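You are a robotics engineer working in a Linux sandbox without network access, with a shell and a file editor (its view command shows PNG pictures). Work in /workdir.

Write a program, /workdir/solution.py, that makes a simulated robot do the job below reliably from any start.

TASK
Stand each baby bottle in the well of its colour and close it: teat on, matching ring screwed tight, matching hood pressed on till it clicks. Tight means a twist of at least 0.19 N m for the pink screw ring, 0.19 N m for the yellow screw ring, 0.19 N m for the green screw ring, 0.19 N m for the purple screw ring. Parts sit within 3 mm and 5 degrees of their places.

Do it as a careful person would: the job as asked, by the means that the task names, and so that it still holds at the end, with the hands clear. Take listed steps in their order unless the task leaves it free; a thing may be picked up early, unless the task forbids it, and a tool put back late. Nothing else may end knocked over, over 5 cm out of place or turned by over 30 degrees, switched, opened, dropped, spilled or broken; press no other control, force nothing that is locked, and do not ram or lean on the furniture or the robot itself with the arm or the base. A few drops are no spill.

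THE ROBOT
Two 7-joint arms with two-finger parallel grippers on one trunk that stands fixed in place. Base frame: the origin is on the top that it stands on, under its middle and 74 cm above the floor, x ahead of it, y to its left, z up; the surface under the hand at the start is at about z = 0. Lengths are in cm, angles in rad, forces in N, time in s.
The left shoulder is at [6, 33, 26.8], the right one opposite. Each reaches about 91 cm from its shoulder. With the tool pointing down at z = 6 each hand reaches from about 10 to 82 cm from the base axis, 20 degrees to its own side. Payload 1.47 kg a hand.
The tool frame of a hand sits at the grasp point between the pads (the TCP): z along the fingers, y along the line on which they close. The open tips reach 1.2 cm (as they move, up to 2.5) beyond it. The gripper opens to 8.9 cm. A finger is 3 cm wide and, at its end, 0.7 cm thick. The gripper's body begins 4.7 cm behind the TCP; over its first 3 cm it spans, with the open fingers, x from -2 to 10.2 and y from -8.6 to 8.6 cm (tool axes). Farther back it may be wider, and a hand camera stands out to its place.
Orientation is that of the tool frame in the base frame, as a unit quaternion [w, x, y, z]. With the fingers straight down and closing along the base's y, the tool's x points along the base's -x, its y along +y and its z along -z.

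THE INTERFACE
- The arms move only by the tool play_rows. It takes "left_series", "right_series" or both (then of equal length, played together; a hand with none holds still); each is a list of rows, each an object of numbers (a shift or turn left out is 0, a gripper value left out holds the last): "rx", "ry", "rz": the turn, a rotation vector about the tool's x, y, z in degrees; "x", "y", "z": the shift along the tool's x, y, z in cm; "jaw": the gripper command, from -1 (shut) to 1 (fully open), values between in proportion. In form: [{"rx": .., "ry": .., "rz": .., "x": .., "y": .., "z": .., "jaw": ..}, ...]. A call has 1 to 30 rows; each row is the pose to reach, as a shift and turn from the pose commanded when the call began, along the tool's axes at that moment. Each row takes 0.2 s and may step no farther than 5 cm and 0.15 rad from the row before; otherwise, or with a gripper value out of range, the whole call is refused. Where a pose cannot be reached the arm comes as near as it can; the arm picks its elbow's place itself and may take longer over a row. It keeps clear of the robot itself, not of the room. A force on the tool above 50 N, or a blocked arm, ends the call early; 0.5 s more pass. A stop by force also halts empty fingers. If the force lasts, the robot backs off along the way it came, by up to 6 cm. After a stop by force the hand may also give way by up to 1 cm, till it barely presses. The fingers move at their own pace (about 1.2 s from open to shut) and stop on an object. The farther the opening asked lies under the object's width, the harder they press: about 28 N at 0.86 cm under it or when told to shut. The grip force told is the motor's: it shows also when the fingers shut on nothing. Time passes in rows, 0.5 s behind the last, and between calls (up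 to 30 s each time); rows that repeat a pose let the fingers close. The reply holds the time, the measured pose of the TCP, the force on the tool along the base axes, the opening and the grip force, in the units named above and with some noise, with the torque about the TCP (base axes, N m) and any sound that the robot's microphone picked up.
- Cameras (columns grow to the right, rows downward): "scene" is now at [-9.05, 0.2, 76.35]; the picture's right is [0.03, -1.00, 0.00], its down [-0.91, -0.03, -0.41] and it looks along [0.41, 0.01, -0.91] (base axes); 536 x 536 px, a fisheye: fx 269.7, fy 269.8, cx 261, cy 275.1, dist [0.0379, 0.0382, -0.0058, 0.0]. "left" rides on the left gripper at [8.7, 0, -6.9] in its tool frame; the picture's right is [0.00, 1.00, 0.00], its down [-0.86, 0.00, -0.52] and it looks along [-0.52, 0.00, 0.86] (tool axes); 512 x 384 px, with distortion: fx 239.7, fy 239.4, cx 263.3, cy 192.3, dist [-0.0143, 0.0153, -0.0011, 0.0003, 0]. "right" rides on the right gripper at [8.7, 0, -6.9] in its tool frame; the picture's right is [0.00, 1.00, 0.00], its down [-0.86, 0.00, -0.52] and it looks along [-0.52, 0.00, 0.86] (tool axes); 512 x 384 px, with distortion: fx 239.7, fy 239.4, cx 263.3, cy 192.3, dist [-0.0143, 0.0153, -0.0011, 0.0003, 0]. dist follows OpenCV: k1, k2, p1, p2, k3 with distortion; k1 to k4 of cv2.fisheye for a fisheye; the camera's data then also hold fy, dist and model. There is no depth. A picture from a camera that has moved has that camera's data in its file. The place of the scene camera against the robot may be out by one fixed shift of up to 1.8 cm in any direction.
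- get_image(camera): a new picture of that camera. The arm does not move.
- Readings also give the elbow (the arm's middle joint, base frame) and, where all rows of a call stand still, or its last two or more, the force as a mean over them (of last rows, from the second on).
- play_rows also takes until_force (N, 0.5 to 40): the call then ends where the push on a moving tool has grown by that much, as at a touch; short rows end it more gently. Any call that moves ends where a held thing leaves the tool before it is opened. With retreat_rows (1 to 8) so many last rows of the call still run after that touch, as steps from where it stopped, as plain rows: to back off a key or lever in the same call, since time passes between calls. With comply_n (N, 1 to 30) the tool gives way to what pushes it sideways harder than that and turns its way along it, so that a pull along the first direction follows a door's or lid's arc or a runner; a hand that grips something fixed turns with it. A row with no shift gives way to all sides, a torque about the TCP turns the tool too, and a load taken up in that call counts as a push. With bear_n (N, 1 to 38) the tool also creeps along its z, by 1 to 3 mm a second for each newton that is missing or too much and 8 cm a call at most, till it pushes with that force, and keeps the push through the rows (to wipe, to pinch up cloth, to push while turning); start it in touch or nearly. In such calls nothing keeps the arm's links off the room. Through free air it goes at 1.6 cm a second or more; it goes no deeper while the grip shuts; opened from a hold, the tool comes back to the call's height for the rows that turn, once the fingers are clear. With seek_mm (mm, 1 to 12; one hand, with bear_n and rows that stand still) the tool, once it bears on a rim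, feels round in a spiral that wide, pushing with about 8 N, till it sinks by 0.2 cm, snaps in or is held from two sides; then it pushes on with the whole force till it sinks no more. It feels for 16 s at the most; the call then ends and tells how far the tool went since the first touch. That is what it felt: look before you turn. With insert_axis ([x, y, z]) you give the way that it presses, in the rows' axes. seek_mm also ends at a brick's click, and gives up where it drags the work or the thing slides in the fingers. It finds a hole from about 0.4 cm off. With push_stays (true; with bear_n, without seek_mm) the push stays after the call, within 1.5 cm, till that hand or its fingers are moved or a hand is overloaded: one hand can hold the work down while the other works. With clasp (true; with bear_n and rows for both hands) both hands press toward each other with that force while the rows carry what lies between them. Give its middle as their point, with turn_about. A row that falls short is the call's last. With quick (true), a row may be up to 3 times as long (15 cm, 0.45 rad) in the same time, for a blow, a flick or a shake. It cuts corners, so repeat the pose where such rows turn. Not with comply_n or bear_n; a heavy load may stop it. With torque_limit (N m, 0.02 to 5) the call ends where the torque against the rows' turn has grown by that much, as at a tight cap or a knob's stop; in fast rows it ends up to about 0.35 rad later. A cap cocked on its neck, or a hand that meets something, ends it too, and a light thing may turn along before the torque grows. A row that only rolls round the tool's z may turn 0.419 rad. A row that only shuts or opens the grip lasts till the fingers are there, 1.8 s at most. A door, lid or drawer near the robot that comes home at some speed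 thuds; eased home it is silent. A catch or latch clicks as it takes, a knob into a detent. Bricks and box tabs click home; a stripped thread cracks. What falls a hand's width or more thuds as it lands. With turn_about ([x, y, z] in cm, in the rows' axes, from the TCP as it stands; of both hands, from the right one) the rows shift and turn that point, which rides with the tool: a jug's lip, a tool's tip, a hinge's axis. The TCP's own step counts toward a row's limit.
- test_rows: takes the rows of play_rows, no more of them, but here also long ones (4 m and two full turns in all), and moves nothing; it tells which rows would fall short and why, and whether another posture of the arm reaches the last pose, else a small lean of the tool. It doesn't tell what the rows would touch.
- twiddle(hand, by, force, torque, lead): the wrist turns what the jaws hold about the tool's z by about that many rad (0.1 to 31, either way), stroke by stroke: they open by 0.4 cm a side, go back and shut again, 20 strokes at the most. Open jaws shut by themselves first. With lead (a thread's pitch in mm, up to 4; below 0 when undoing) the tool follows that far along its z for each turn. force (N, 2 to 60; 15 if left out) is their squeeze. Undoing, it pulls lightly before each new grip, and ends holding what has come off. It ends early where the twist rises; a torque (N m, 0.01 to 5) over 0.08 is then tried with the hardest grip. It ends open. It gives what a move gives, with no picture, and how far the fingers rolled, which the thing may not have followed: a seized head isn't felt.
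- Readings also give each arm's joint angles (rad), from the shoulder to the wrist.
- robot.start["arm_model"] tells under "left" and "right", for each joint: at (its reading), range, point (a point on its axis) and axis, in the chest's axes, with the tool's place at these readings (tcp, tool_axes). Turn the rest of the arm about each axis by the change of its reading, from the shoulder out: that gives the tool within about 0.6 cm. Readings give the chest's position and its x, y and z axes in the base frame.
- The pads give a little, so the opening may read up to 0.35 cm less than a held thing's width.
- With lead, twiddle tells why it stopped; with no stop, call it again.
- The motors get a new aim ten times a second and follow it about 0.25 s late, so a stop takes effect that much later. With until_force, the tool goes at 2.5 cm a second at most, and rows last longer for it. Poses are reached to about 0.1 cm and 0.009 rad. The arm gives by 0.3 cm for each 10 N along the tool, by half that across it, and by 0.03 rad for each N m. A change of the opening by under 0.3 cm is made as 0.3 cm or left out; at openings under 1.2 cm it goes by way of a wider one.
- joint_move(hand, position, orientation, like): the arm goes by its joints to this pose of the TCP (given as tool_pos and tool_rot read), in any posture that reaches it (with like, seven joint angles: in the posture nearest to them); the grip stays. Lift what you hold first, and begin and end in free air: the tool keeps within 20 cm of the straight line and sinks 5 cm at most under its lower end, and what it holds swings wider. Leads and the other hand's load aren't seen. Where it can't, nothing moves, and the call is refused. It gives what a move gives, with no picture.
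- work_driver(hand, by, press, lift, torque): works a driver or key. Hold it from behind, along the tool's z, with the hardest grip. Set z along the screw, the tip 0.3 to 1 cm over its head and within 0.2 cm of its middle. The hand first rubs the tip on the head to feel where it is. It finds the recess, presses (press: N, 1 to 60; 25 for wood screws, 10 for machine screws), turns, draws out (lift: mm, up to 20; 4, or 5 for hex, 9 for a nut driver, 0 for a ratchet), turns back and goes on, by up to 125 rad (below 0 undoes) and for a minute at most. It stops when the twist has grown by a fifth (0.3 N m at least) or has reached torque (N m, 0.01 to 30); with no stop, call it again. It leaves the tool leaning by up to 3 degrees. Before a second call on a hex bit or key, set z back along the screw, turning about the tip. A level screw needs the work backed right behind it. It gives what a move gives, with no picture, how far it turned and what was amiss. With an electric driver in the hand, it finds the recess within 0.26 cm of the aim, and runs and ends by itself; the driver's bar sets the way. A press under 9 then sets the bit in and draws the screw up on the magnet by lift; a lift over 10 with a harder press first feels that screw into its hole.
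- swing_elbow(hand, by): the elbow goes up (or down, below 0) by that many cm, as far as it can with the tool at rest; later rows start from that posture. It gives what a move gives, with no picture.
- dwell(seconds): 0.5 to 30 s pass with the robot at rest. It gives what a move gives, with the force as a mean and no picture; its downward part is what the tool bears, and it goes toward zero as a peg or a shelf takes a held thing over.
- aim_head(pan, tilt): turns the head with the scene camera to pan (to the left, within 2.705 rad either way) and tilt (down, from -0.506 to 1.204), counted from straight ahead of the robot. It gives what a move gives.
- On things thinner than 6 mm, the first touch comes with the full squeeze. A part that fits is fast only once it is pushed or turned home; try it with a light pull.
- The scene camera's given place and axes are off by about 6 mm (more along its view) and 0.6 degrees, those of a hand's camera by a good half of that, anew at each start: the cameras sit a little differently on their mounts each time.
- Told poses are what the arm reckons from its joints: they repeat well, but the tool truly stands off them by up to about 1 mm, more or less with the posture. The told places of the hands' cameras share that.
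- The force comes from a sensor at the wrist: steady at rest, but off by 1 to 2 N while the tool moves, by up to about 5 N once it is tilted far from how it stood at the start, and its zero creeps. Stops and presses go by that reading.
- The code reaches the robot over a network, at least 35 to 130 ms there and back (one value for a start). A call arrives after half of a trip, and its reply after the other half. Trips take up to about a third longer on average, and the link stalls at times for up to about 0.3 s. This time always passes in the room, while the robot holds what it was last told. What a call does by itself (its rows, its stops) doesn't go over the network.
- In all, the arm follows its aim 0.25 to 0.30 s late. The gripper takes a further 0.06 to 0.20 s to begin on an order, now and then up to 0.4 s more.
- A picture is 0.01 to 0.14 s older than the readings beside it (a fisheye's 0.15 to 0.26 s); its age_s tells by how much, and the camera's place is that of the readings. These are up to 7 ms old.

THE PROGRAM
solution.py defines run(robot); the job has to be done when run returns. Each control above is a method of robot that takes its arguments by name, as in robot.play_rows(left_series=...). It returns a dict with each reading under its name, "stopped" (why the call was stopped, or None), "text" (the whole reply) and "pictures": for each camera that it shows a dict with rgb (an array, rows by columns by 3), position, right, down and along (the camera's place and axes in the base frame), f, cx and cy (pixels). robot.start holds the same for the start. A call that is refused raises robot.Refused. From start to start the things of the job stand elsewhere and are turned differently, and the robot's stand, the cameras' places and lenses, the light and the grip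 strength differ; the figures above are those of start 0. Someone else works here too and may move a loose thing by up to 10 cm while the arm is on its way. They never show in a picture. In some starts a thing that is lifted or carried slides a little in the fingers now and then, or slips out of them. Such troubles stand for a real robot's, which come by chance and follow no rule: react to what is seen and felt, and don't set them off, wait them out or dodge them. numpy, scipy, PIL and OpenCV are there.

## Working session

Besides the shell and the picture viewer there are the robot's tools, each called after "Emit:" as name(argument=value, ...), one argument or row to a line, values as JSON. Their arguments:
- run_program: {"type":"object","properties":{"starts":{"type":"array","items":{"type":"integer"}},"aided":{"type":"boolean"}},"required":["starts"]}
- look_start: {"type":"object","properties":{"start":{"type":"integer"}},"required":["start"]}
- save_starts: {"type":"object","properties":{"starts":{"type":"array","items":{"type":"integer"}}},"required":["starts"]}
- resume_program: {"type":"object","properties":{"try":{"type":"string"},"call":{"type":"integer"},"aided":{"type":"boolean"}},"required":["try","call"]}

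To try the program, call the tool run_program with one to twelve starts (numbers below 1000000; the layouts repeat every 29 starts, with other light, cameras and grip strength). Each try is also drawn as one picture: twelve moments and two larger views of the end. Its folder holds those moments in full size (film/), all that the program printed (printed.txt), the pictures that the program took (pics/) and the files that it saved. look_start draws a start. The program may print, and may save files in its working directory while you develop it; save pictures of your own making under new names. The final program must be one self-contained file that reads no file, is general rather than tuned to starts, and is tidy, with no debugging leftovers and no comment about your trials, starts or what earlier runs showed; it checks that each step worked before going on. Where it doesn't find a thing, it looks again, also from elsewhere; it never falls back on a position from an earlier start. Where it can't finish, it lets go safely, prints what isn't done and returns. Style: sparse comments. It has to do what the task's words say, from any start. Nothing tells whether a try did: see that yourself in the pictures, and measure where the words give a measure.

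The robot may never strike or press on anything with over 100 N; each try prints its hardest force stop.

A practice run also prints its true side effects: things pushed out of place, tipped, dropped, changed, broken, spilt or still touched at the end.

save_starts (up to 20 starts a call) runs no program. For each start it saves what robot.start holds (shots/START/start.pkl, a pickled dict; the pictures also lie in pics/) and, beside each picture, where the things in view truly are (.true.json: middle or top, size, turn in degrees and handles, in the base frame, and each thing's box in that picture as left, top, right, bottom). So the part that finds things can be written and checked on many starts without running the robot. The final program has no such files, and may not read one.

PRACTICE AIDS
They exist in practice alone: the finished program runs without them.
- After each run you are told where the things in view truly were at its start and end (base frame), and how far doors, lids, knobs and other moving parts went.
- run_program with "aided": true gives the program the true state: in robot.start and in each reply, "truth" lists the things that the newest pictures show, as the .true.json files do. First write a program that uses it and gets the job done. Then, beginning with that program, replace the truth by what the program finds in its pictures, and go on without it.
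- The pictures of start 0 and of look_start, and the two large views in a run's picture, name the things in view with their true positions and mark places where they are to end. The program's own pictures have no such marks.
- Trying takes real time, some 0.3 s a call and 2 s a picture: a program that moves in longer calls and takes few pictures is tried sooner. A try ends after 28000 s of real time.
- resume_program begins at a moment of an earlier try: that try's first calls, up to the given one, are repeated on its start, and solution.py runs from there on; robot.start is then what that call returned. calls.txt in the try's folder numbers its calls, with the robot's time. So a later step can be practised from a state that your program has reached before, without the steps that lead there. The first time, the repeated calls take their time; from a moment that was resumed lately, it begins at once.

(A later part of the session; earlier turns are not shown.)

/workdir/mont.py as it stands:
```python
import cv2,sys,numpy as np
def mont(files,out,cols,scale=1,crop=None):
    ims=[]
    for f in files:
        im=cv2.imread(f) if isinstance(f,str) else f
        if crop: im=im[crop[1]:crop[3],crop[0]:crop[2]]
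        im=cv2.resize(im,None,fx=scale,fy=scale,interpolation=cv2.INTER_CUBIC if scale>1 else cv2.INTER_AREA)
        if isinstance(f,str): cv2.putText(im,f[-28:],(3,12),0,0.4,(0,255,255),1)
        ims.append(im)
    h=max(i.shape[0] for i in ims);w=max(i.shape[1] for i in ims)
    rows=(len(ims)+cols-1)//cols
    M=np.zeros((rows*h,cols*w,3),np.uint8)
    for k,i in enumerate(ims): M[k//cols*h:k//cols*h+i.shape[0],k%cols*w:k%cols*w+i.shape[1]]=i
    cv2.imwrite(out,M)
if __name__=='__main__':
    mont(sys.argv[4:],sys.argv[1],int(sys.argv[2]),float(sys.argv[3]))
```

Emit:
run_program(
  starts=[145,146,149,151,153,157,159,162,164,168,171,173],
)

```text
start 145: the program ran to its end; ended at 1102 s after 598 calls; force stops 0; side effects: none; picture: runs/051_start145/film.png
truly, at the start (base frame, cm): pink baby bottle middle [52.7, -27.6, 5.8], turned 43.0 degrees; bottle teat middle [21.4, 38.7, 2.2], turned -135.0 degrees; yellow baby bottle middle [32.6, 26.2, 5.8], turned -28.0 degrees; bottle teat middle [18.7, -21.4, 2.2], turned -134.0 degrees; green baby bottle middle [9.5, -11.4, 5.8], turned 1.0 degrees; bottle teat middle [33.0, -10.7, 2.2], turned -52.0 degrees; purple baby bottle middle [41.8, 19.4, 5.8], turned 0.0 degrees; bottle teat middle [8.3, 18.9, 2.2], turned 135.0 degrees; pink screw ring middle [35.6, -20.5, 0.9], turned 109.0 degrees; pink bottle hood middle [32.7, 14.9, 2.3], turned -77.0 degrees; yellow screw ring middle [30.2, -42.7, 0.9], turned 113.0 degrees; yellow bottle hood middle [42.4, 6.7, 2.3], turned -77.0 degrees; green screw ring middle [34.3, 2.3, 0.9], turned -90.0 degrees; green bottle hood middle [42.3, -48.3, 2.3], turned 76.0 degrees; purple screw ring middle [17.9, 28.8, 0.9], turned 16.0 degrees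; purple bottle hood middle [43.0, -3.4, 2.3], turned -75.0 degrees
truly, at the end (base frame, cm): pink baby bottle middle [25.1, 13.1, 6.6], turned -14.0 degrees; yellow baby bottle middle [25.1, 4.4, 6.6], turned 45.0 degrees; bottle teat middle [25.2, -13.2, 14.1], turned 102.0 degrees; green baby bottle middle [25.1, -4.5, 6.6], turned -124.0 degrees; bottle teat middle [25.0, -4.5, 14.1], turned 162.0 degrees; purple baby bottle middle [25.1, -13.2, 6.6], turned 179.0 degrees; pink screw ring middle [25.1, 13.1, 12.1], turned -166.0 degrees; pink bottle hood middle [25.1, 13.1, 14.8], turned -96.0 degrees; yellow screw ring middle [25.1, 4.4, 12.2], turned -72.0 degrees; yellow bottle hood middle [25.1, 4.4, 14.8], turned -65.0 degrees; green screw ring middle [25.1, -4.5, 12.1], turned -35.0 degrees; green bottle hood middle [25.1, -4.5, 14.8], turned 155.0 degrees; purple screw ring middle [25.1, -13.2, 12.1], turned 18.0 degrees; purple bottle hood middle [25.1, -13.2, 14.8], turned -64.0 degrees
Setback: the yellow bottle did not get there: stopped in row 6 (right hand): the held thing left the tool; the commanded pose is now the measured one
pink: done
yellow: done
green: done
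purple: done

start 146: the program ran to its end; ended at 879 s after 510 calls; force stops 0; side effects: none; picture: runs/051_start146/film.png
truly, at the start (base frame, cm): pink baby bottle middle [11.1, -10.6, 5.8], turned 98.0 degrees; yellow baby bottle middle [42.1, 45.2, 5.8], turned 25.0 degrees; bottle teat middle [33.7, 23.3, 2.2], turned -136.0 degrees; green baby bottle middle [17.0, 1.1, 5.8], turned -21.0 degrees; bottle teat middle [33.5, -41.6, 2.2], turned 81.0 degrees; purple baby bottle middle [32.6, 34.2, 5.8], turned -133.0 degrees; bottle teat middle [9.7, 15.7, 2.2], turned 38.0 degrees; pink screw ring middle [9.7, -19.6, 0.9], turned 75.0 degrees; pink bottle hood middle [41.1, 10.0, 2.3], turned -151.0 degrees; yellow screw ring middle [36.7, -12.8, 0.9], turned 175.0 degrees; yellow bottle hood middle [28.6, 56.9, 2.3], turned -163.0 degrees; green screw ring middle [42.5, 24.1, 0.9], turned -41.0 degrees; green bottle hood middle [46.9, -21.3, 2.3], turned -86.0 degrees; purple screw ring middle [25.4, 44.7, 0.9], turned -178.0 degrees; purple bottle hood middle [35.2, 0.3, 2.3], turned -167.0 degrees; leaflet middle [59.3, 9.3, 13.3], turned -94.0 degrees
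truly, at the end (base frame, cm): pink baby bottle middle [25.1, 23.3, 6.6], turned -42.0 degrees; yellow baby bottle middle [25.1, 14.4, 6.6], turned -164.0 degrees; green baby bottle middle [25.1, 5.6, 6.6], turned -156.0 degrees; purple baby bottle middle [25.1, -3.2, 6.6], turned 40.0 degrees; bottle teat middle [25.2, 5.6, 14.1], turned -77.0 degrees; pink screw ring middle [25.1, 23.3, 12.1], turned 67.0 degrees; pink bottle hood middle [25.1, 23.3, 14.8], turned -145.0 degrees; yellow screw ring middle [25.1, 14.4, 12.1], turned -124.0 degrees; yellow bottle hood middle [25.1, 14.4, 14.8], turned 105.0 degrees; green screw ring middle [25.1, 5.6, 12.1], turned -7.0 degrees; green bottle hood middle [25.1, 5.6, 14.8], turned -49.0 degrees; purple screw ring middle [25.1, -3.2, 12.1], turned 145.0 degrees; purple bottle hood middle [25.1, -3.2, 14.8], turned -165.0 degrees; leaflet middle [59.3, 9.3, 13.3], turned -94.0 degrees
pink: done
yellow: done
green: done
purple: done

start 149: the program ran to its end; ended at 878 s after 509 calls; force stops 0; side effects: none; picture: runs/051_start149/film.png
truly, at the start (base frame, cm): pink baby bottle middle [42.9, 5.1, 5.8], turned -95.0 degrees; bottle teat middle [42.8, 60.2, 2.2], turned -124.0 degrees; yellow baby bottle middle [17.8, 19.7, 5.8], turned 134.0 degrees; bottle teat middle [45.6, 24.1, 2.2], turned -173.0 degrees; green baby bottle middle [35.3, -16.0, 5.8], turned -113.0 degrees; bottle teat middle [18.2, -2.6, 2.2], turned 132.0 degrees; purple baby bottle middle [36.7, 41.4, 5.8], turned -57.0 degrees; bottle teat middle [37.3, 19.6, 2.2], turned 177.0 degrees; pink screw ring middle [44.8, -12.9, 0.9], turned 113.0 degrees; yellow screw ring middle [12.4, -13.4, 0.9], turned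 -151.0 degrees; yellow bottle hood middle [44.7, 51.4, 2.3], turned 26.0 degrees; green screw ring middle [33.4, 55.3, 0.9], turned 7.0 degrees; green bottle hood middle [36.8, -30.5, 2.3], turned 21.0 degrees; purple bottle hood middle [34.8, 1.2, 2.3], turned 177.0 degrees; leaflet middle [61.8, 23.9, 13.3], turned -84.0 degrees
truly, at the end (base frame, cm): pink baby bottle middle [24.9, 33.3, 6.6], turned -103.0 degrees; yellow baby bottle middle [25.2, 24.4, 6.6], turned 10.0 degrees; green baby bottle middle [25.1, 15.5, 6.6], turned 133.0 degrees; purple baby bottle middle [25.1, 6.8, 6.6], turned 99.0 degrees; bottle teat middle [25.1, 15.5, 14.1], turned 43.0 degrees; pink screw ring middle [24.9, 33.3, 12.1], turned -156.0 degrees; pink bottle hood middle [24.9, 33.3, 14.8], turned 104.0 degrees; yellow screw ring middle [25.2, 24.4, 12.1], turned -55.0 degrees; yellow bottle hood middle [25.2, 24.4, 14.8], turned -27.0 degrees; green screw ring middle [25.1, 15.5, 12.2], turned -2.0 degrees; green bottle hood middle [25.1, 15.5, 14.8], turned 75.0 degrees; purple screw ring middle [25.1, 6.8, 12.1], turned 67.0 degrees; purple bottle hood middle [25.1, 6.8, 14.8], turned -173.0 degrees
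pink: done
yellow: done
green: done
purple: done

start 151: the program ran to its end; ended at 870 s after 513 calls; force stops 0; side effects: none; picture: runs/051_start151/film.png
truly, at the start (base frame, cm): pink baby bottle middle [39.3, -26.0, 5.8], turned 8.0 degrees; bottle teat middle [8.4, 22.3, 2.2], turned 48.0 degrees; yellow baby bottle middle [42.4, 48.4, 5.8], turned -27.0 degrees; bottle teat middle [19.9, -15.7, 2.2], turned -174.0 degrees; green baby bottle middle [31.3, -9.6, 5.8], turned 178.0 degrees; bottle teat middle [10.5, 0.6, 2.2], turned 49.0 degrees; purple baby bottle middle [42.4, -3.8, 5.8], turned 63.0 degrees; bottle teat middle [40.4, 14.9, 2.2], turned 59.0 degrees; pink screw ring middle [27.6, -29.3, 0.9], turned 112.0 degrees; pink bottle hood middle [43.2, 32.4, 2.3], turned 177.0 degrees; yellow screw ring middle [44.1, -39.8, 0.9], turned -65.0 degrees; yellow bottle hood middle [28.9, 51.6, 2.3], turned 22.0 degrees; green screw ring middle [34.6, 24.4, 0.9], turned 135.0 degrees; green bottle hood middle [12.1, -10.5, 2.3], turned 70.0 degrees; purple screw ring middle [25.8, 37.3, 0.9], turned 64.0 degrees; purple bottle hood middle [32.7, -2.2, 2.3], turned -176.0 degrees
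truly, at the end (base frame, cm): pink baby bottle middle [25.1, 23.2, 6.6], turned -54.0 degrees; yellow baby bottle middle [25.1, 14.5, 6.6], turned 130.0 degrees; green baby bottle middle [25.1, 5.6, 6.6], turned 41.0 degrees; purple baby bottle middle [25.1, -3.3, 6.6], turned -86.0 degrees; pink screw ring middle [25.1, 23.2, 12.2], turned -146.0 degrees; pink bottle hood middle [25.1, 23.2, 14.8], turned 146.0 degrees; yellow screw ring middle [25.1, 14.5, 12.1], turned 61.0 degrees; yellow bottle hood middle [25.1, 14.5, 14.8], turned -64.0 degrees; green screw ring middle [25.1, 5.6, 12.1], turned 178.0 degrees; green bottle hood middle [25.1, 5.6, 14.8], turned 80.0 degrees; purple screw ring middle [25.1, -3.3, 12.1], turned 43.0 degrees; purple bottle hood middle [25.1, -3.3, 14.8], turned 175.0 degrees; leaflet middle [59.6, 12.1, 13.3], turned -91.0 degrees
pink: done
yellow: done
green: done
purple: done

start 153: the program ran to its end; ended at 839 s after 505 calls; force stops 0; side effects: none; picture: runs/051_start153/film.png
truly, at the start (base frame, cm): pink baby bottle middle [30.7, -45.5, 5.8], turned -94.0 degrees; bottle teat middle [32.0, 19.4, 2.2], turned -81.0 degrees; yellow baby bottle middle [29.5, 11.1, 5.8], turned 115.0 degrees; bottle teat middle [33.4, -6.8, 2.2], turned 59.0 degrees; green baby bottle middle [31.8, -30.9, 5.8], turned 53.0 degrees; bottle teat middle [22.1, -41.2, 2.2], turned -103.0 degrees; purple baby bottle middle [40.1, 13.5, 5.8], turned -90.0 degrees; bottle teat middle [38.3, 6.0, 2.2], turned -17.0 degrees; pink screw ring middle [40.0, -44.0, 0.9], turned -170.0 degrees; pink bottle hood middle [42.4, -12.4, 2.3], turned 179.0 degrees; yellow screw ring middle [49.3, -54.1, 0.9], turned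 25.0 degrees; yellow bottle hood middle [35.7, 28.7, 2.3], turned -44.0 degrees; green screw ring middle [9.8, 8.1, 0.9], turned -16.0 degrees; green bottle hood middle [49.0, -35.6, 2.3], turned -133.0 degrees; purple screw ring middle [14.2, 25.2, 0.9], turned -176.0 degrees; purple bottle hood middle [42.6, -2.7, 2.3], turned -42.0 degrees
truly, at the end (base frame, cm): pink baby bottle middle [25.0, 3.2, 6.6], turned -127.0 degrees; yellow baby bottle middle [24.9, -5.5, 6.6], turned 17.0 degrees; bottle teat middle [25.2, -14.2, 14.1], turned -65.0 degrees; green baby bottle middle [25.1, -14.3, 6.6], turned -11.0 degrees; purple baby bottle middle [25.1, -23.1, 6.6], turned 102.0 degrees; pink screw ring middle [25.0, 3.2, 12.1], turned -38.0 degrees; pink bottle hood middle [25.0, 3.2, 14.8], turned -147.0 degrees; yellow screw ring middle [24.9, -5.5, 12.1], turned 178.0 degrees; yellow bottle hood middle [24.9, -5.5, 14.8], turned -105.0 degrees; green screw ring middle [25.1, -14.3, 12.2], turned 2.0 degrees; green bottle hood middle [25.1, -14.3, 14.8], turned -88.0 degrees; purple screw ring middle [25.1, -23.1, 12.1], turned -105.0 degrees; purple bottle hood middle [25.1, -23.1, 14.8], turned -54.0 degrees; leaflet middle [59.9, -7.9, 13.3], turned -93.0 degrees
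pink: done
yellow: done
green: done
purple: done

start 157: the program ran to its end; ended at 895 s after 525 calls; force stops 0; side effects: none; picture: runs/051_start157/film.png
truly, at the start (base frame, cm): pink baby bottle middle [43.9, -10.2, 5.8], turned -138.0 degrees; bottle teat middle [24.8, 43.4, 2.2], turned 91.0 degrees; yellow baby bottle middle [48.0, 28.8, 5.8], turned 179.0 degrees; bottle teat middle [51.8, -34.7, 2.2], turned -155.0 degrees; green baby bottle middle [33.3, -33.7, 5.8], turned -154.0 degrees; bottle teat middle [19.5, -38.6, 2.2], turned 114.0 degrees; purple baby bottle middle [42.5, 3.9, 5.8], turned 76.0 degrees; bottle teat middle [13.7, 14.6, 2.2], turned -169.0 degrees; pink screw ring middle [28.3, -24.9, 0.9], turned -101.0 degrees; pink bottle hood middle [37.9, 15.7, 2.3], turned 169.0 degrees; yellow screw ring middle [33.8, -1.5, 0.9], turned -177.0 degrees; yellow bottle hood middle [34.6, 27.9, 2.3], turned 103.0 degrees; green screw ring middle [34.5, 6.7, 0.9], turned 96.0 degrees; green bottle hood middle [43.1, -46.5, 2.3], turned -10.0 degrees; purple screw ring middle [16.4, 23.5, 0.9], turned -69.0 degrees; purple bottle hood middle [41.8, -22.8, 2.3], turned 163.0 degrees
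truly, at the end (base frame, cm): pink baby bottle middle [25.1, 13.2, 6.6], turned 88.0 degrees; yellow baby bottle middle [24.9, 4.5, 6.6], turned -18.0 degrees; bottle teat middle [24.9, -4.6, 14.1], turned 119.0 degrees; green baby bottle middle [24.9, -4.5, 6.6], turned 160.0 degrees; purple baby bottle middle [24.9, -13.1, 6.6], turned -40.0 degrees; pink screw ring middle [25.1, 13.2, 12.1], turned -34.0 degrees; pink bottle hood middle [25.1, 13.2, 14.8], turned 176.0 degrees; yellow screw ring middle [24.9, 4.5, 12.1], turned -134.0 degrees; yellow bottle hood middle [24.9, 4.5, 14.8], turned 54.0 degrees; green screw ring middle [24.9, -4.5, 12.1], turned 73.0 degrees; green bottle hood middle [24.9, -4.5, 14.8], turned 65.0 degrees; purple screw ring middle [24.9, -13.1, 12.1], turned -45.0 degrees; purple bottle hood middle [24.9, -13.1, 14.8], turned -157.0 degrees
pink: done
yellow: done
green: done
purple: done

start 159: the program ran to its end; ended at 884 s after 521 calls; force stops 0; side effects: none; picture: runs/051_start159/film.png
truly, at the start (base frame, cm): pink baby bottle middle [46.2, -12.8, 5.8], turned -83.0 degrees; bottle teat middle [39.5, 40.9, 2.2], turned -178.0 degrees; yellow baby bottle middle [19.6, 35.7, 5.8], turned -140.0 degrees; bottle teat middle [8.1, -9.9, 2.2], turned 71.0 degrees; green baby bottle middle [17.6, -6.2, 5.8], turned -145.0 degrees; bottle teat middle [6.0, -18.1, 2.2], turned -2.0 degrees; purple baby bottle middle [35.2, -9.0, 5.8], turned -80.0 degrees; bottle teat middle [34.3, -31.1, 2.2], turned 122.0 degrees; pink screw ring middle [44.2, -34.2, 0.9], turned 164.0 degrees; pink bottle hood middle [35.1, 13.2, 2.3], turned -51.0 degrees; yellow screw ring middle [34.4, -42.9, 0.9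], turned 94.0 degrees; yellow bottle hood middle [38.2, 29.4, 2.3], turned 71.0 degrees; green screw ring middle [32.7, 3.4, 0.9], turned -90.0 degrees; green bottle hood middle [24.2, -39.0, 2.3], turned 99.0 degrees; purple screw ring middle [30.1, 41.0, 0.9], turned 85.0 degrees; purple bottle hood middle [35.2, -20.9, 2.3], turned 169.0 degrees
truly, at the end (base frame, cm): pink baby bottle middle [25.0, 13.3, 6.6], turned 137.0 degrees; yellow baby bottle middle [25.1, 4.4, 6.6], turned 15.0 degrees; green baby bottle middle [24.9, -4.5, 6.6], turned 77.0 degrees; bottle teat middle [24.8, -4.4, 14.1], turned -161.0 degrees; purple baby bottle middle [25.0, -13.3, 6.6], turned 148.0 degrees; pink screw ring middle [25.0, 13.3, 12.1], turned -98.0 degrees; pink bottle hood middle [25.0, 13.3, 14.8], turned -61.0 degrees; yellow screw ring middle [25.1, 4.4, 12.1], turned -139.0 degrees; yellow bottle hood middle [25.1, 4.4, 14.8], turned 40.0 degrees; green screw ring middle [24.9, -4.5, 12.1], turned -49.0 degrees; green bottle hood middle [24.9, -4.5, 14.8], turned 172.0 degrees; purple screw ring middle [25.0, -13.3, 12.1], turned 53.0 degrees; purple bottle hood middle [25.0, -13.3, 14.8], turned -154.0 degrees
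pink: done
yellow: done
green: done
purple: done

start 162: the program ran to its end; ended at 930 s after 546 calls; force stops 0; side effects: none; picture: runs/051_start162/film.png
truly, at the start (base frame, cm): pink baby bottle middle [39.7, -60.7, 5.8], turned -7.0 degrees; bottle teat middle [29.1, 20.5, 2.2], turned 169.0 degrees; yellow baby bottle middle [44.7, 18.3, 5.8], turned -148.0 degrees; bottle teat middle [39.4, -12.7, 2.2], turned -127.0 degrees; bottle teat middle [27.4, -34.0, 2.2], turned 42.0 degrees; purple baby bottle middle [17.9, -14.5, 5.8], turned 98.0 degrees; bottle teat middle [10.4, -9.3, 2.2], turned -61.0 degrees; pink screw ring middle [40.4, -35.9, 0.9], turned -92.0 degrees; pink bottle hood middle [36.8, 5.0, 2.3], turned 85.0 degrees; yellow screw ring middle [38.8, -50.4, 0.9], turned 7.0 degrees; yellow bottle hood middle [42.2, 32.7, 2.3], turned 11.0 degrees; green screw ring middle [11.9, 3.0, 0.9], turned 38.0 degrees; green bottle hood middle [20.0, -37.9, 2.3], turned 86.0 degrees; purple screw ring middle [18.1, 19.4, 0.9], turned 66.0 degrees; purple bottle hood middle [38.7, -23.9, 2.3], turned -59.0 degrees; leaflet middle [59.2, -10.0, 13.3], turned -92.0 degrees
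truly, at the end (base frame, cm): pink baby bottle middle [24.9, 3.3, 6.6], turned -42.0 degrees; yellow baby bottle middle [25.0, -5.5, 6.6], turned 40.0 degrees; bottle teat middle [25.0, -14.4, 14.1], turned 119.0 degrees; green baby bottle middle [25.0, -14.3, 6.6], turned -135.0 degrees; purple baby bottle middle [25.1, -23.1, 6.6], turned -73.0 degrees; pink screw ring middle [24.9, 3.3, 12.1], turned 24.0 degrees; pink bottle hood middle [24.9, 3.3, 14.8], turned 93.0 degrees; yellow screw ring middle [25.0, -5.5, 12.1], turned 147.0 degrees; yellow bottle hood middle [25.0, -5.5, 14.8], turned -46.0 degrees; green screw ring middle [25.0, -14.3, 12.1], turned 61.0 degrees; green bottle hood middle [25.0, -14.3, 14.8], turned 145.0 degrees; purple screw ring middle [25.1, -23.1, 12.1], turned 45.0 degrees; purple bottle hood middle [25.1, -23.1, 14.8], turned -35.0 degrees; leaflet middle [59.2, -10.0, 13.3], turned -92.0 degrees
pink: done
yellow: done
green: done
purple: done

start 164: the program ran to its end; ended at 876 s after 509 calls; force stops 0; side effects: none; picture: runs/051_start164/film.png
truly, at the start (base frame, cm): pink baby bottle middle [43.3, -44.3, 5.8], turned -114.0 degrees; bottle teat middle [44.9, 17.7, 2.2], turned -123.0 degrees; yellow baby bottle middle [42.1, 8.6, 5.8], turned 48.0 degrees; bottle teat middle [42.7, -3.2, 2.2], turned 33.0 degrees; green baby bottle middle [26.9, -40.8, 5.8], turned -51.0 degrees; bottle teat middle [46.0, -55.7, 2.2], turned -169.0 degrees; purple baby bottle middle [6.5, 23.2, 5.8], turned 2.0 degrees; bottle teat middle [42.1, -11.3, 2.2], turned 113.0 degrees; pink screw ring middle [31.2, -59.5, 0.9], turned 144.0 degrees; pink bottle hood middle [10.2, 3.4, 2.3], turned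 -42.0 degrees; yellow screw ring middle [8.5, -22.5, 0.9], turned 28.0 degrees; yellow bottle hood middle [22.2, 16.4, 2.3], turned 53.0 degrees; green screw ring middle [43.5, -30.7, 0.9], turned 113.0 degrees; green bottle hood middle [34.2, -29.4, 2.3], turned 178.0 degrees; purple screw ring middle [31.2, 24.8, 0.9], turned -167.0 degrees; purple bottle hood middle [33.8, -9.0, 2.3], turned -1.0 degrees
truly, at the end (base frame, cm): pink baby bottle middle [24.8, 3.1, 6.6], turned -165.0 degrees; bottle teat middle [24.8, 3.0, 14.1], turned 67.0 degrees; yellow baby bottle middle [25.0, -5.5, 6.6], turned -59.0 degrees; bottle teat middle [25.0, -5.4, 14.1], turned -95.0 degrees; green baby bottle middle [25.1, -14.3, 6.6], turned -106.0 degrees; purple baby bottle middle [24.9, -23.2, 6.6], turned -22.0 degrees; bottle teat middle [25.2, -14.2, 14.1], turned -31.0 degrees; pink screw ring middle [24.8, 3.1, 12.2], turned -53.0 degrees; pink bottle hood middle [24.8, 3.1, 14.8], turned -65.0 degrees; yellow screw ring middle [25.0, -5.5, 12.2], turned 86.0 degrees; yellow bottle hood middle [25.0, -5.5, 14.8], turned 11.0 degrees; green screw ring middle [25.1, -14.3, 12.2], turned -158.0 degrees; green bottle hood middle [25.1, -14.3, 14.8], turned -142.0 degrees; purple screw ring middle [24.9, -23.2, 12.1], turned -139.0 degrees; purple bottle hood middle [24.9, -23.2, 14.8], turned -26.0 degrees; leaflet middle [62.5, -6.4, 13.3], turned -92.0 degrees
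pink: done
yellow: done
green: done
purple: done

start 168: the program ran to its end; ended at 864 s after 518 calls; force stops 0; side effects: none; picture: runs/051_start168/film.png
truly, at the start (base frame, cm): pink baby bottle middle [43.5, -30.4, 5.8], turned 139.0 degrees; yellow baby bottle middle [34.5, 15.3, 5.8], turned -161.0 degrees; bottle teat middle [45.9, -3.2, 2.2], turned 92.0 degrees; green baby bottle middle [34.2, -22.4, 5.8], turned -7.0 degrees; bottle teat middle [46.6, -17.0, 2.2], turned -137.0 degrees; purple baby bottle middle [44.4, 24.7, 5.8], turned -103.0 degrees; bottle teat middle [43.1, 4.1, 2.2], turned 64.0 degrees; pink screw ring middle [42.1, -45.4, 0.9], turned -173.0 degrees; pink bottle hood middle [34.2, -3.7, 2.3], turned 171.0 degrees; yellow screw ring middle [12.4, -23.7, 0.9], turned 89.0 degrees; yellow bottle hood middle [29.6, 24.8, 2.3], turned -67.0 degrees; green screw ring middle [22.5, 38.4, 0.9], turned 157.0 degrees; green bottle hood middle [34.6, -30.8, 2.3], turned 177.0 degrees; purple screw ring middle [43.7, 40.7, 0.9], turned 36.0 degrees; purple bottle hood middle [33.4, -11.6, 2.3], turned -90.0 degrees; leaflet middle [63.0, -0.2, 13.3], turned -84.0 degrees
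truly, at the end (base frame, cm): pink baby bottle middle [25.1, 13.3, 6.6], turned 70.0 degrees; yellow baby bottle middle [25.1, 4.5, 6.6], turned 74.0 degrees; bottle teat middle [25.2, -4.5, 14.1], turned -69.0 degrees; green baby bottle middle [25.1, -4.5, 6.6], turned -109.0 degrees; bottle teat middle [25.0, -13.2, 14.1], turned 98.0 degrees; purple baby bottle middle [25.1, -13.2, 6.6], turned 71.0 degrees; pink screw ring middle [25.1, 13.3, 12.1], turned -31.0 degrees; pink bottle hood middle [25.1, 13.3, 14.8], turned 175.0 degrees; yellow screw ring middle [25.1, 4.5, 12.2], turned 135.0 degrees; yellow bottle hood middle [25.1, 4.5, 14.8], turned -106.0 degrees; green screw ring middle [25.1, -4.5, 12.1], turned 106.0 degrees; green bottle hood middle [25.1, -4.5, 14.8], turned -144.0 degrees; purple screw ring middle [25.1, -13.2, 12.1], turned -2.0 degrees; purple bottle hood middle [25.1, -13.2, 14.8], turned -85.0 degrees
pink: done
yellow: done
green: done
purple: done

start 171: the program ran to its end; ended at 992 s after 553 calls; force stops 0; side effects: none; picture: runs/051_start171/film.png
truly, at the start (base frame, cm): pink baby bottle middle [40.4, -28.4, 5.8], turned 78.0 degrees; bottle teat middle [22.1, 34.8, 2.2], turned 178.0 degrees; yellow baby bottle middle [45.5, 32.4, 5.8], turned -47.0 degrees; bottle teat middle [3.1, -21.3, 2.2], turned 154.0 degrees; green baby bottle middle [31.2, -1.7, 5.8], turned -59.0 degrees; bottle teat middle [17.5, -41.7, 2.2], turned -148.0 degrees; purple baby bottle middle [31.4, 37.0, 5.8], turned -57.0 degrees; bottle teat middle [5.1, -12.8, 2.2], turned -115.0 degrees; pink screw ring middle [31.5, -23.6, 0.9], turned 143.0 degrees; pink bottle hood middle [28.5, 10.1, 2.3],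 turned 153.0 degrees; yellow screw ring middle [29.5, -34.1, 0.9], turned 50.0 degrees; yellow bottle hood middle [35.2, 23.0, 2.3], turned 155.0 degrees; green screw ring middle [10.5, 11.1, 0.9], turned 48.0 degrees; green bottle hood middle [39.4, -44.1, 2.3], turned -142.0 degrees; purple screw ring middle [25.6, 26.5, 0.9], turned 99.0 degrees; purple bottle hood middle [39.5, 6.9, 2.3], turned -5.0 degrees
truly, at the end (base frame, cm): pink baby bottle middle [20.1, 13.1, 6.6], turned -14.0 degrees; bottle teat middle [20.2, 13.0, 14.1], turned -7.0 degrees; yellow baby bottle middle [20.0, 4.4, 6.6], turned 112.0 degrees; bottle teat middle [20.2, -4.2, 14.1], turned -18.0 degrees; green baby bottle middle [20.2, -4.3, 6.6], turned 167.0 degrees; bottle teat middle [20.1, -13.1, 14.1], turned -176.0 degrees; purple baby bottle middle [20.1, -13.1, 6.6], turned 43.0 degrees; bottle teat middle [20.0, 4.4, 14.1], turned 93.0 degrees; pink screw ring middle [20.1, 13.1, 12.1], turned -82.0 degrees; pink bottle hood middle [20.1, 13.1, 14.8], turned 164.0 degrees; yellow screw ring middle [20.0, 4.4, 12.2], turned 163.0 degrees; yellow bottle hood middle [20.0, 4.4, 14.8], turned 156.0 degrees; green screw ring middle [20.2, -4.3, 12.1], turned 64.0 degrees; green bottle hood middle [20.2, -4.3, 14.8], turned -60.0 degrees; purple screw ring middle [20.1, -13.1, 12.1], turned 139.0 degrees; purple bottle hood middle [20.1, -13.1, 14.8], turned -6.0 degrees
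pink: done
yellow: done
green: done
purple: done

start 173: the program ran to its end; ended at 1115 s after 596 calls; force stops 0; side effects: none; picture: runs/051_start173/film.png
truly, at the start (base frame, cm): pink baby bottle middle [41.5, -14.7, 5.8], turned 19.0 degrees; bottle teat middle [8.0, 12.6, 2.2], turned 174.0 degrees; yellow baby bottle middle [31.3, 11.3, 5.8], turned 20.0 degrees; bottle teat middle [39.7, 8.6, 2.2], turned 162.0 degrees; green baby bottle middle [41.4, -33.9, 5.8], turned 179.0 degrees; bottle teat middle [50.0, -46.5, 2.2], turned -95.0 degrees; purple baby bottle middle [41.7, -0.1, 5.8], turned -43.0 degrees; bottle teat middle [43.0, 16.0, 2.2], turned -93.0 degrees; pink screw ring middle [35.3, -64.4, 0.9], turned 173.0 degrees; pink bottle hood middle [32.6, 2.8, 2.3], turned -93.0 degrees; yellow bottle hood middle [38.5, 29.0, 2.3], turned -115.0 degrees; green screw ring middle [12.5, -18.2, 0.9], turned 47.0 degrees; green bottle hood middle [30.7, -45.0, 2.3], turned -64.0 degrees; purple screw ring middle [8.1, 22.7, 0.9], turned 66.0 degrees; purple bottle hood middle [31.5, -36.5, 2.3], turned 170.0 degrees; leaflet middle [60.3, -19.8, 13.3], turned -98.0 degrees
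truly, at the end (base frame, cm): pink baby bottle middle [25.1, 3.3, 6.6], turned -112.0 degrees; yellow baby bottle middle [25.0, -5.5, 6.6], turned -137.0 degrees; bottle teat middle [24.9, -14.3, 14.1], turned -9.0 degrees; green baby bottle middle [24.9, -14.4, 6.6], turned 77.0 degrees; purple baby bottle middle [25.0, -23.2, 6.6], turned 175.0 degrees; pink screw ring middle [25.1, 3.3, 12.1], turned -29.0 degrees; pink bottle hood middle [25.1, 3.3, 14.8], turned -84.0 degrees; yellow screw ring middle [25.0, -5.5, 12.1], turned 85.0 degrees; yellow bottle hood middle [25.0, -5.5, 14.8], turned -174.0 degrees; green screw ring middle [24.9, -14.4, 12.1], turned 63.0 degrees; green bottle hood middle [24.9, -14.4, 14.8], turned 25.0 degrees; purple screw ring middle [25.0, -23.2, 12.2], turned 84.0 degrees; purple bottle hood middle [25.0, -23.2, 14.8], turned -139.0 degrees; leaflet middle [60.3, -19.8, 13.3], turned -98.0 degrees
Setback: the right hand fell short
pink: done
yellow: done
green: done
purple: done
```

```bash
cd /workdir && cmp solution.py runs/051_start173/solution.py && cmp solution.py final_051.py && echo same; grep -c -i -E "open\(|truth|pickle|imwrite|debug" solution.py; python3 - <<'E'
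import glob,cv2
from mont import mont
ims=[]
for d in sorted(glob.glob('runs/051_start*')):
    f=sorted(glob.glob(d+'/pics/*.png'),key=lambda p:int(p.split('/')[-1].split('_')[0]))[-1]
    ims.append(f)
mont(ims,'v/a.png',4,0.62)
E
```

```text
same
0
```

View /workdir/v/a.png

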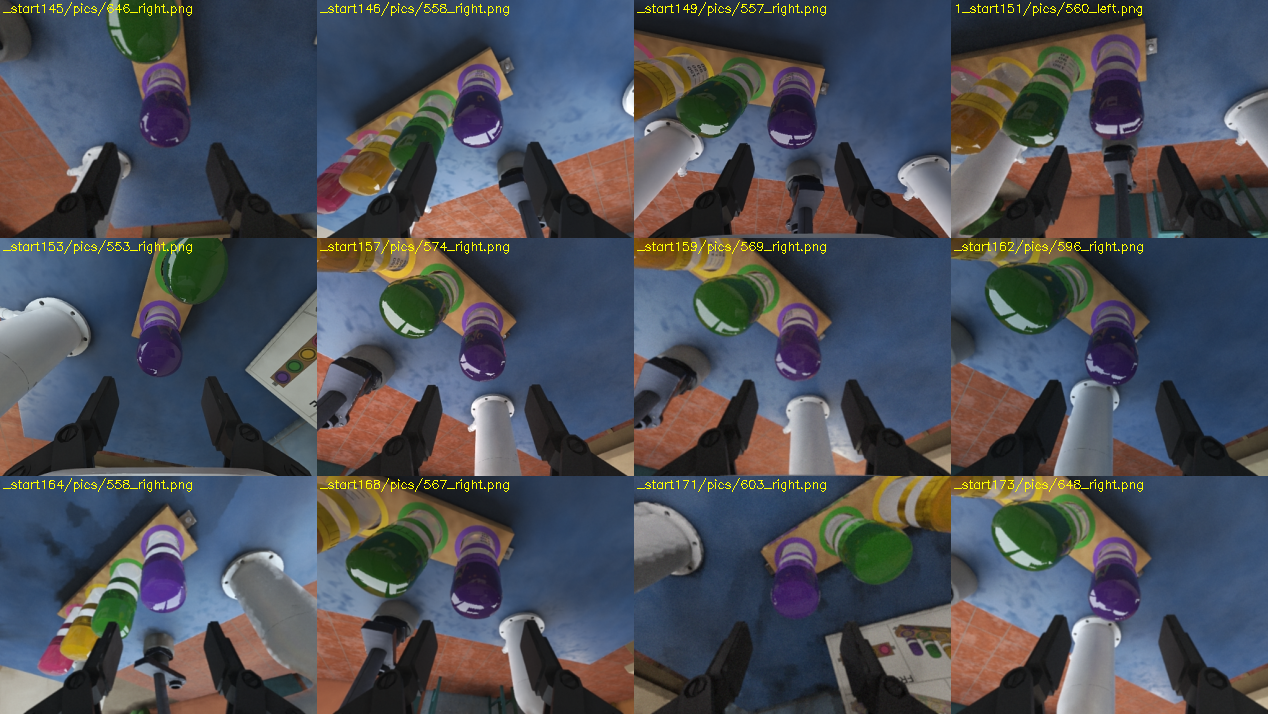

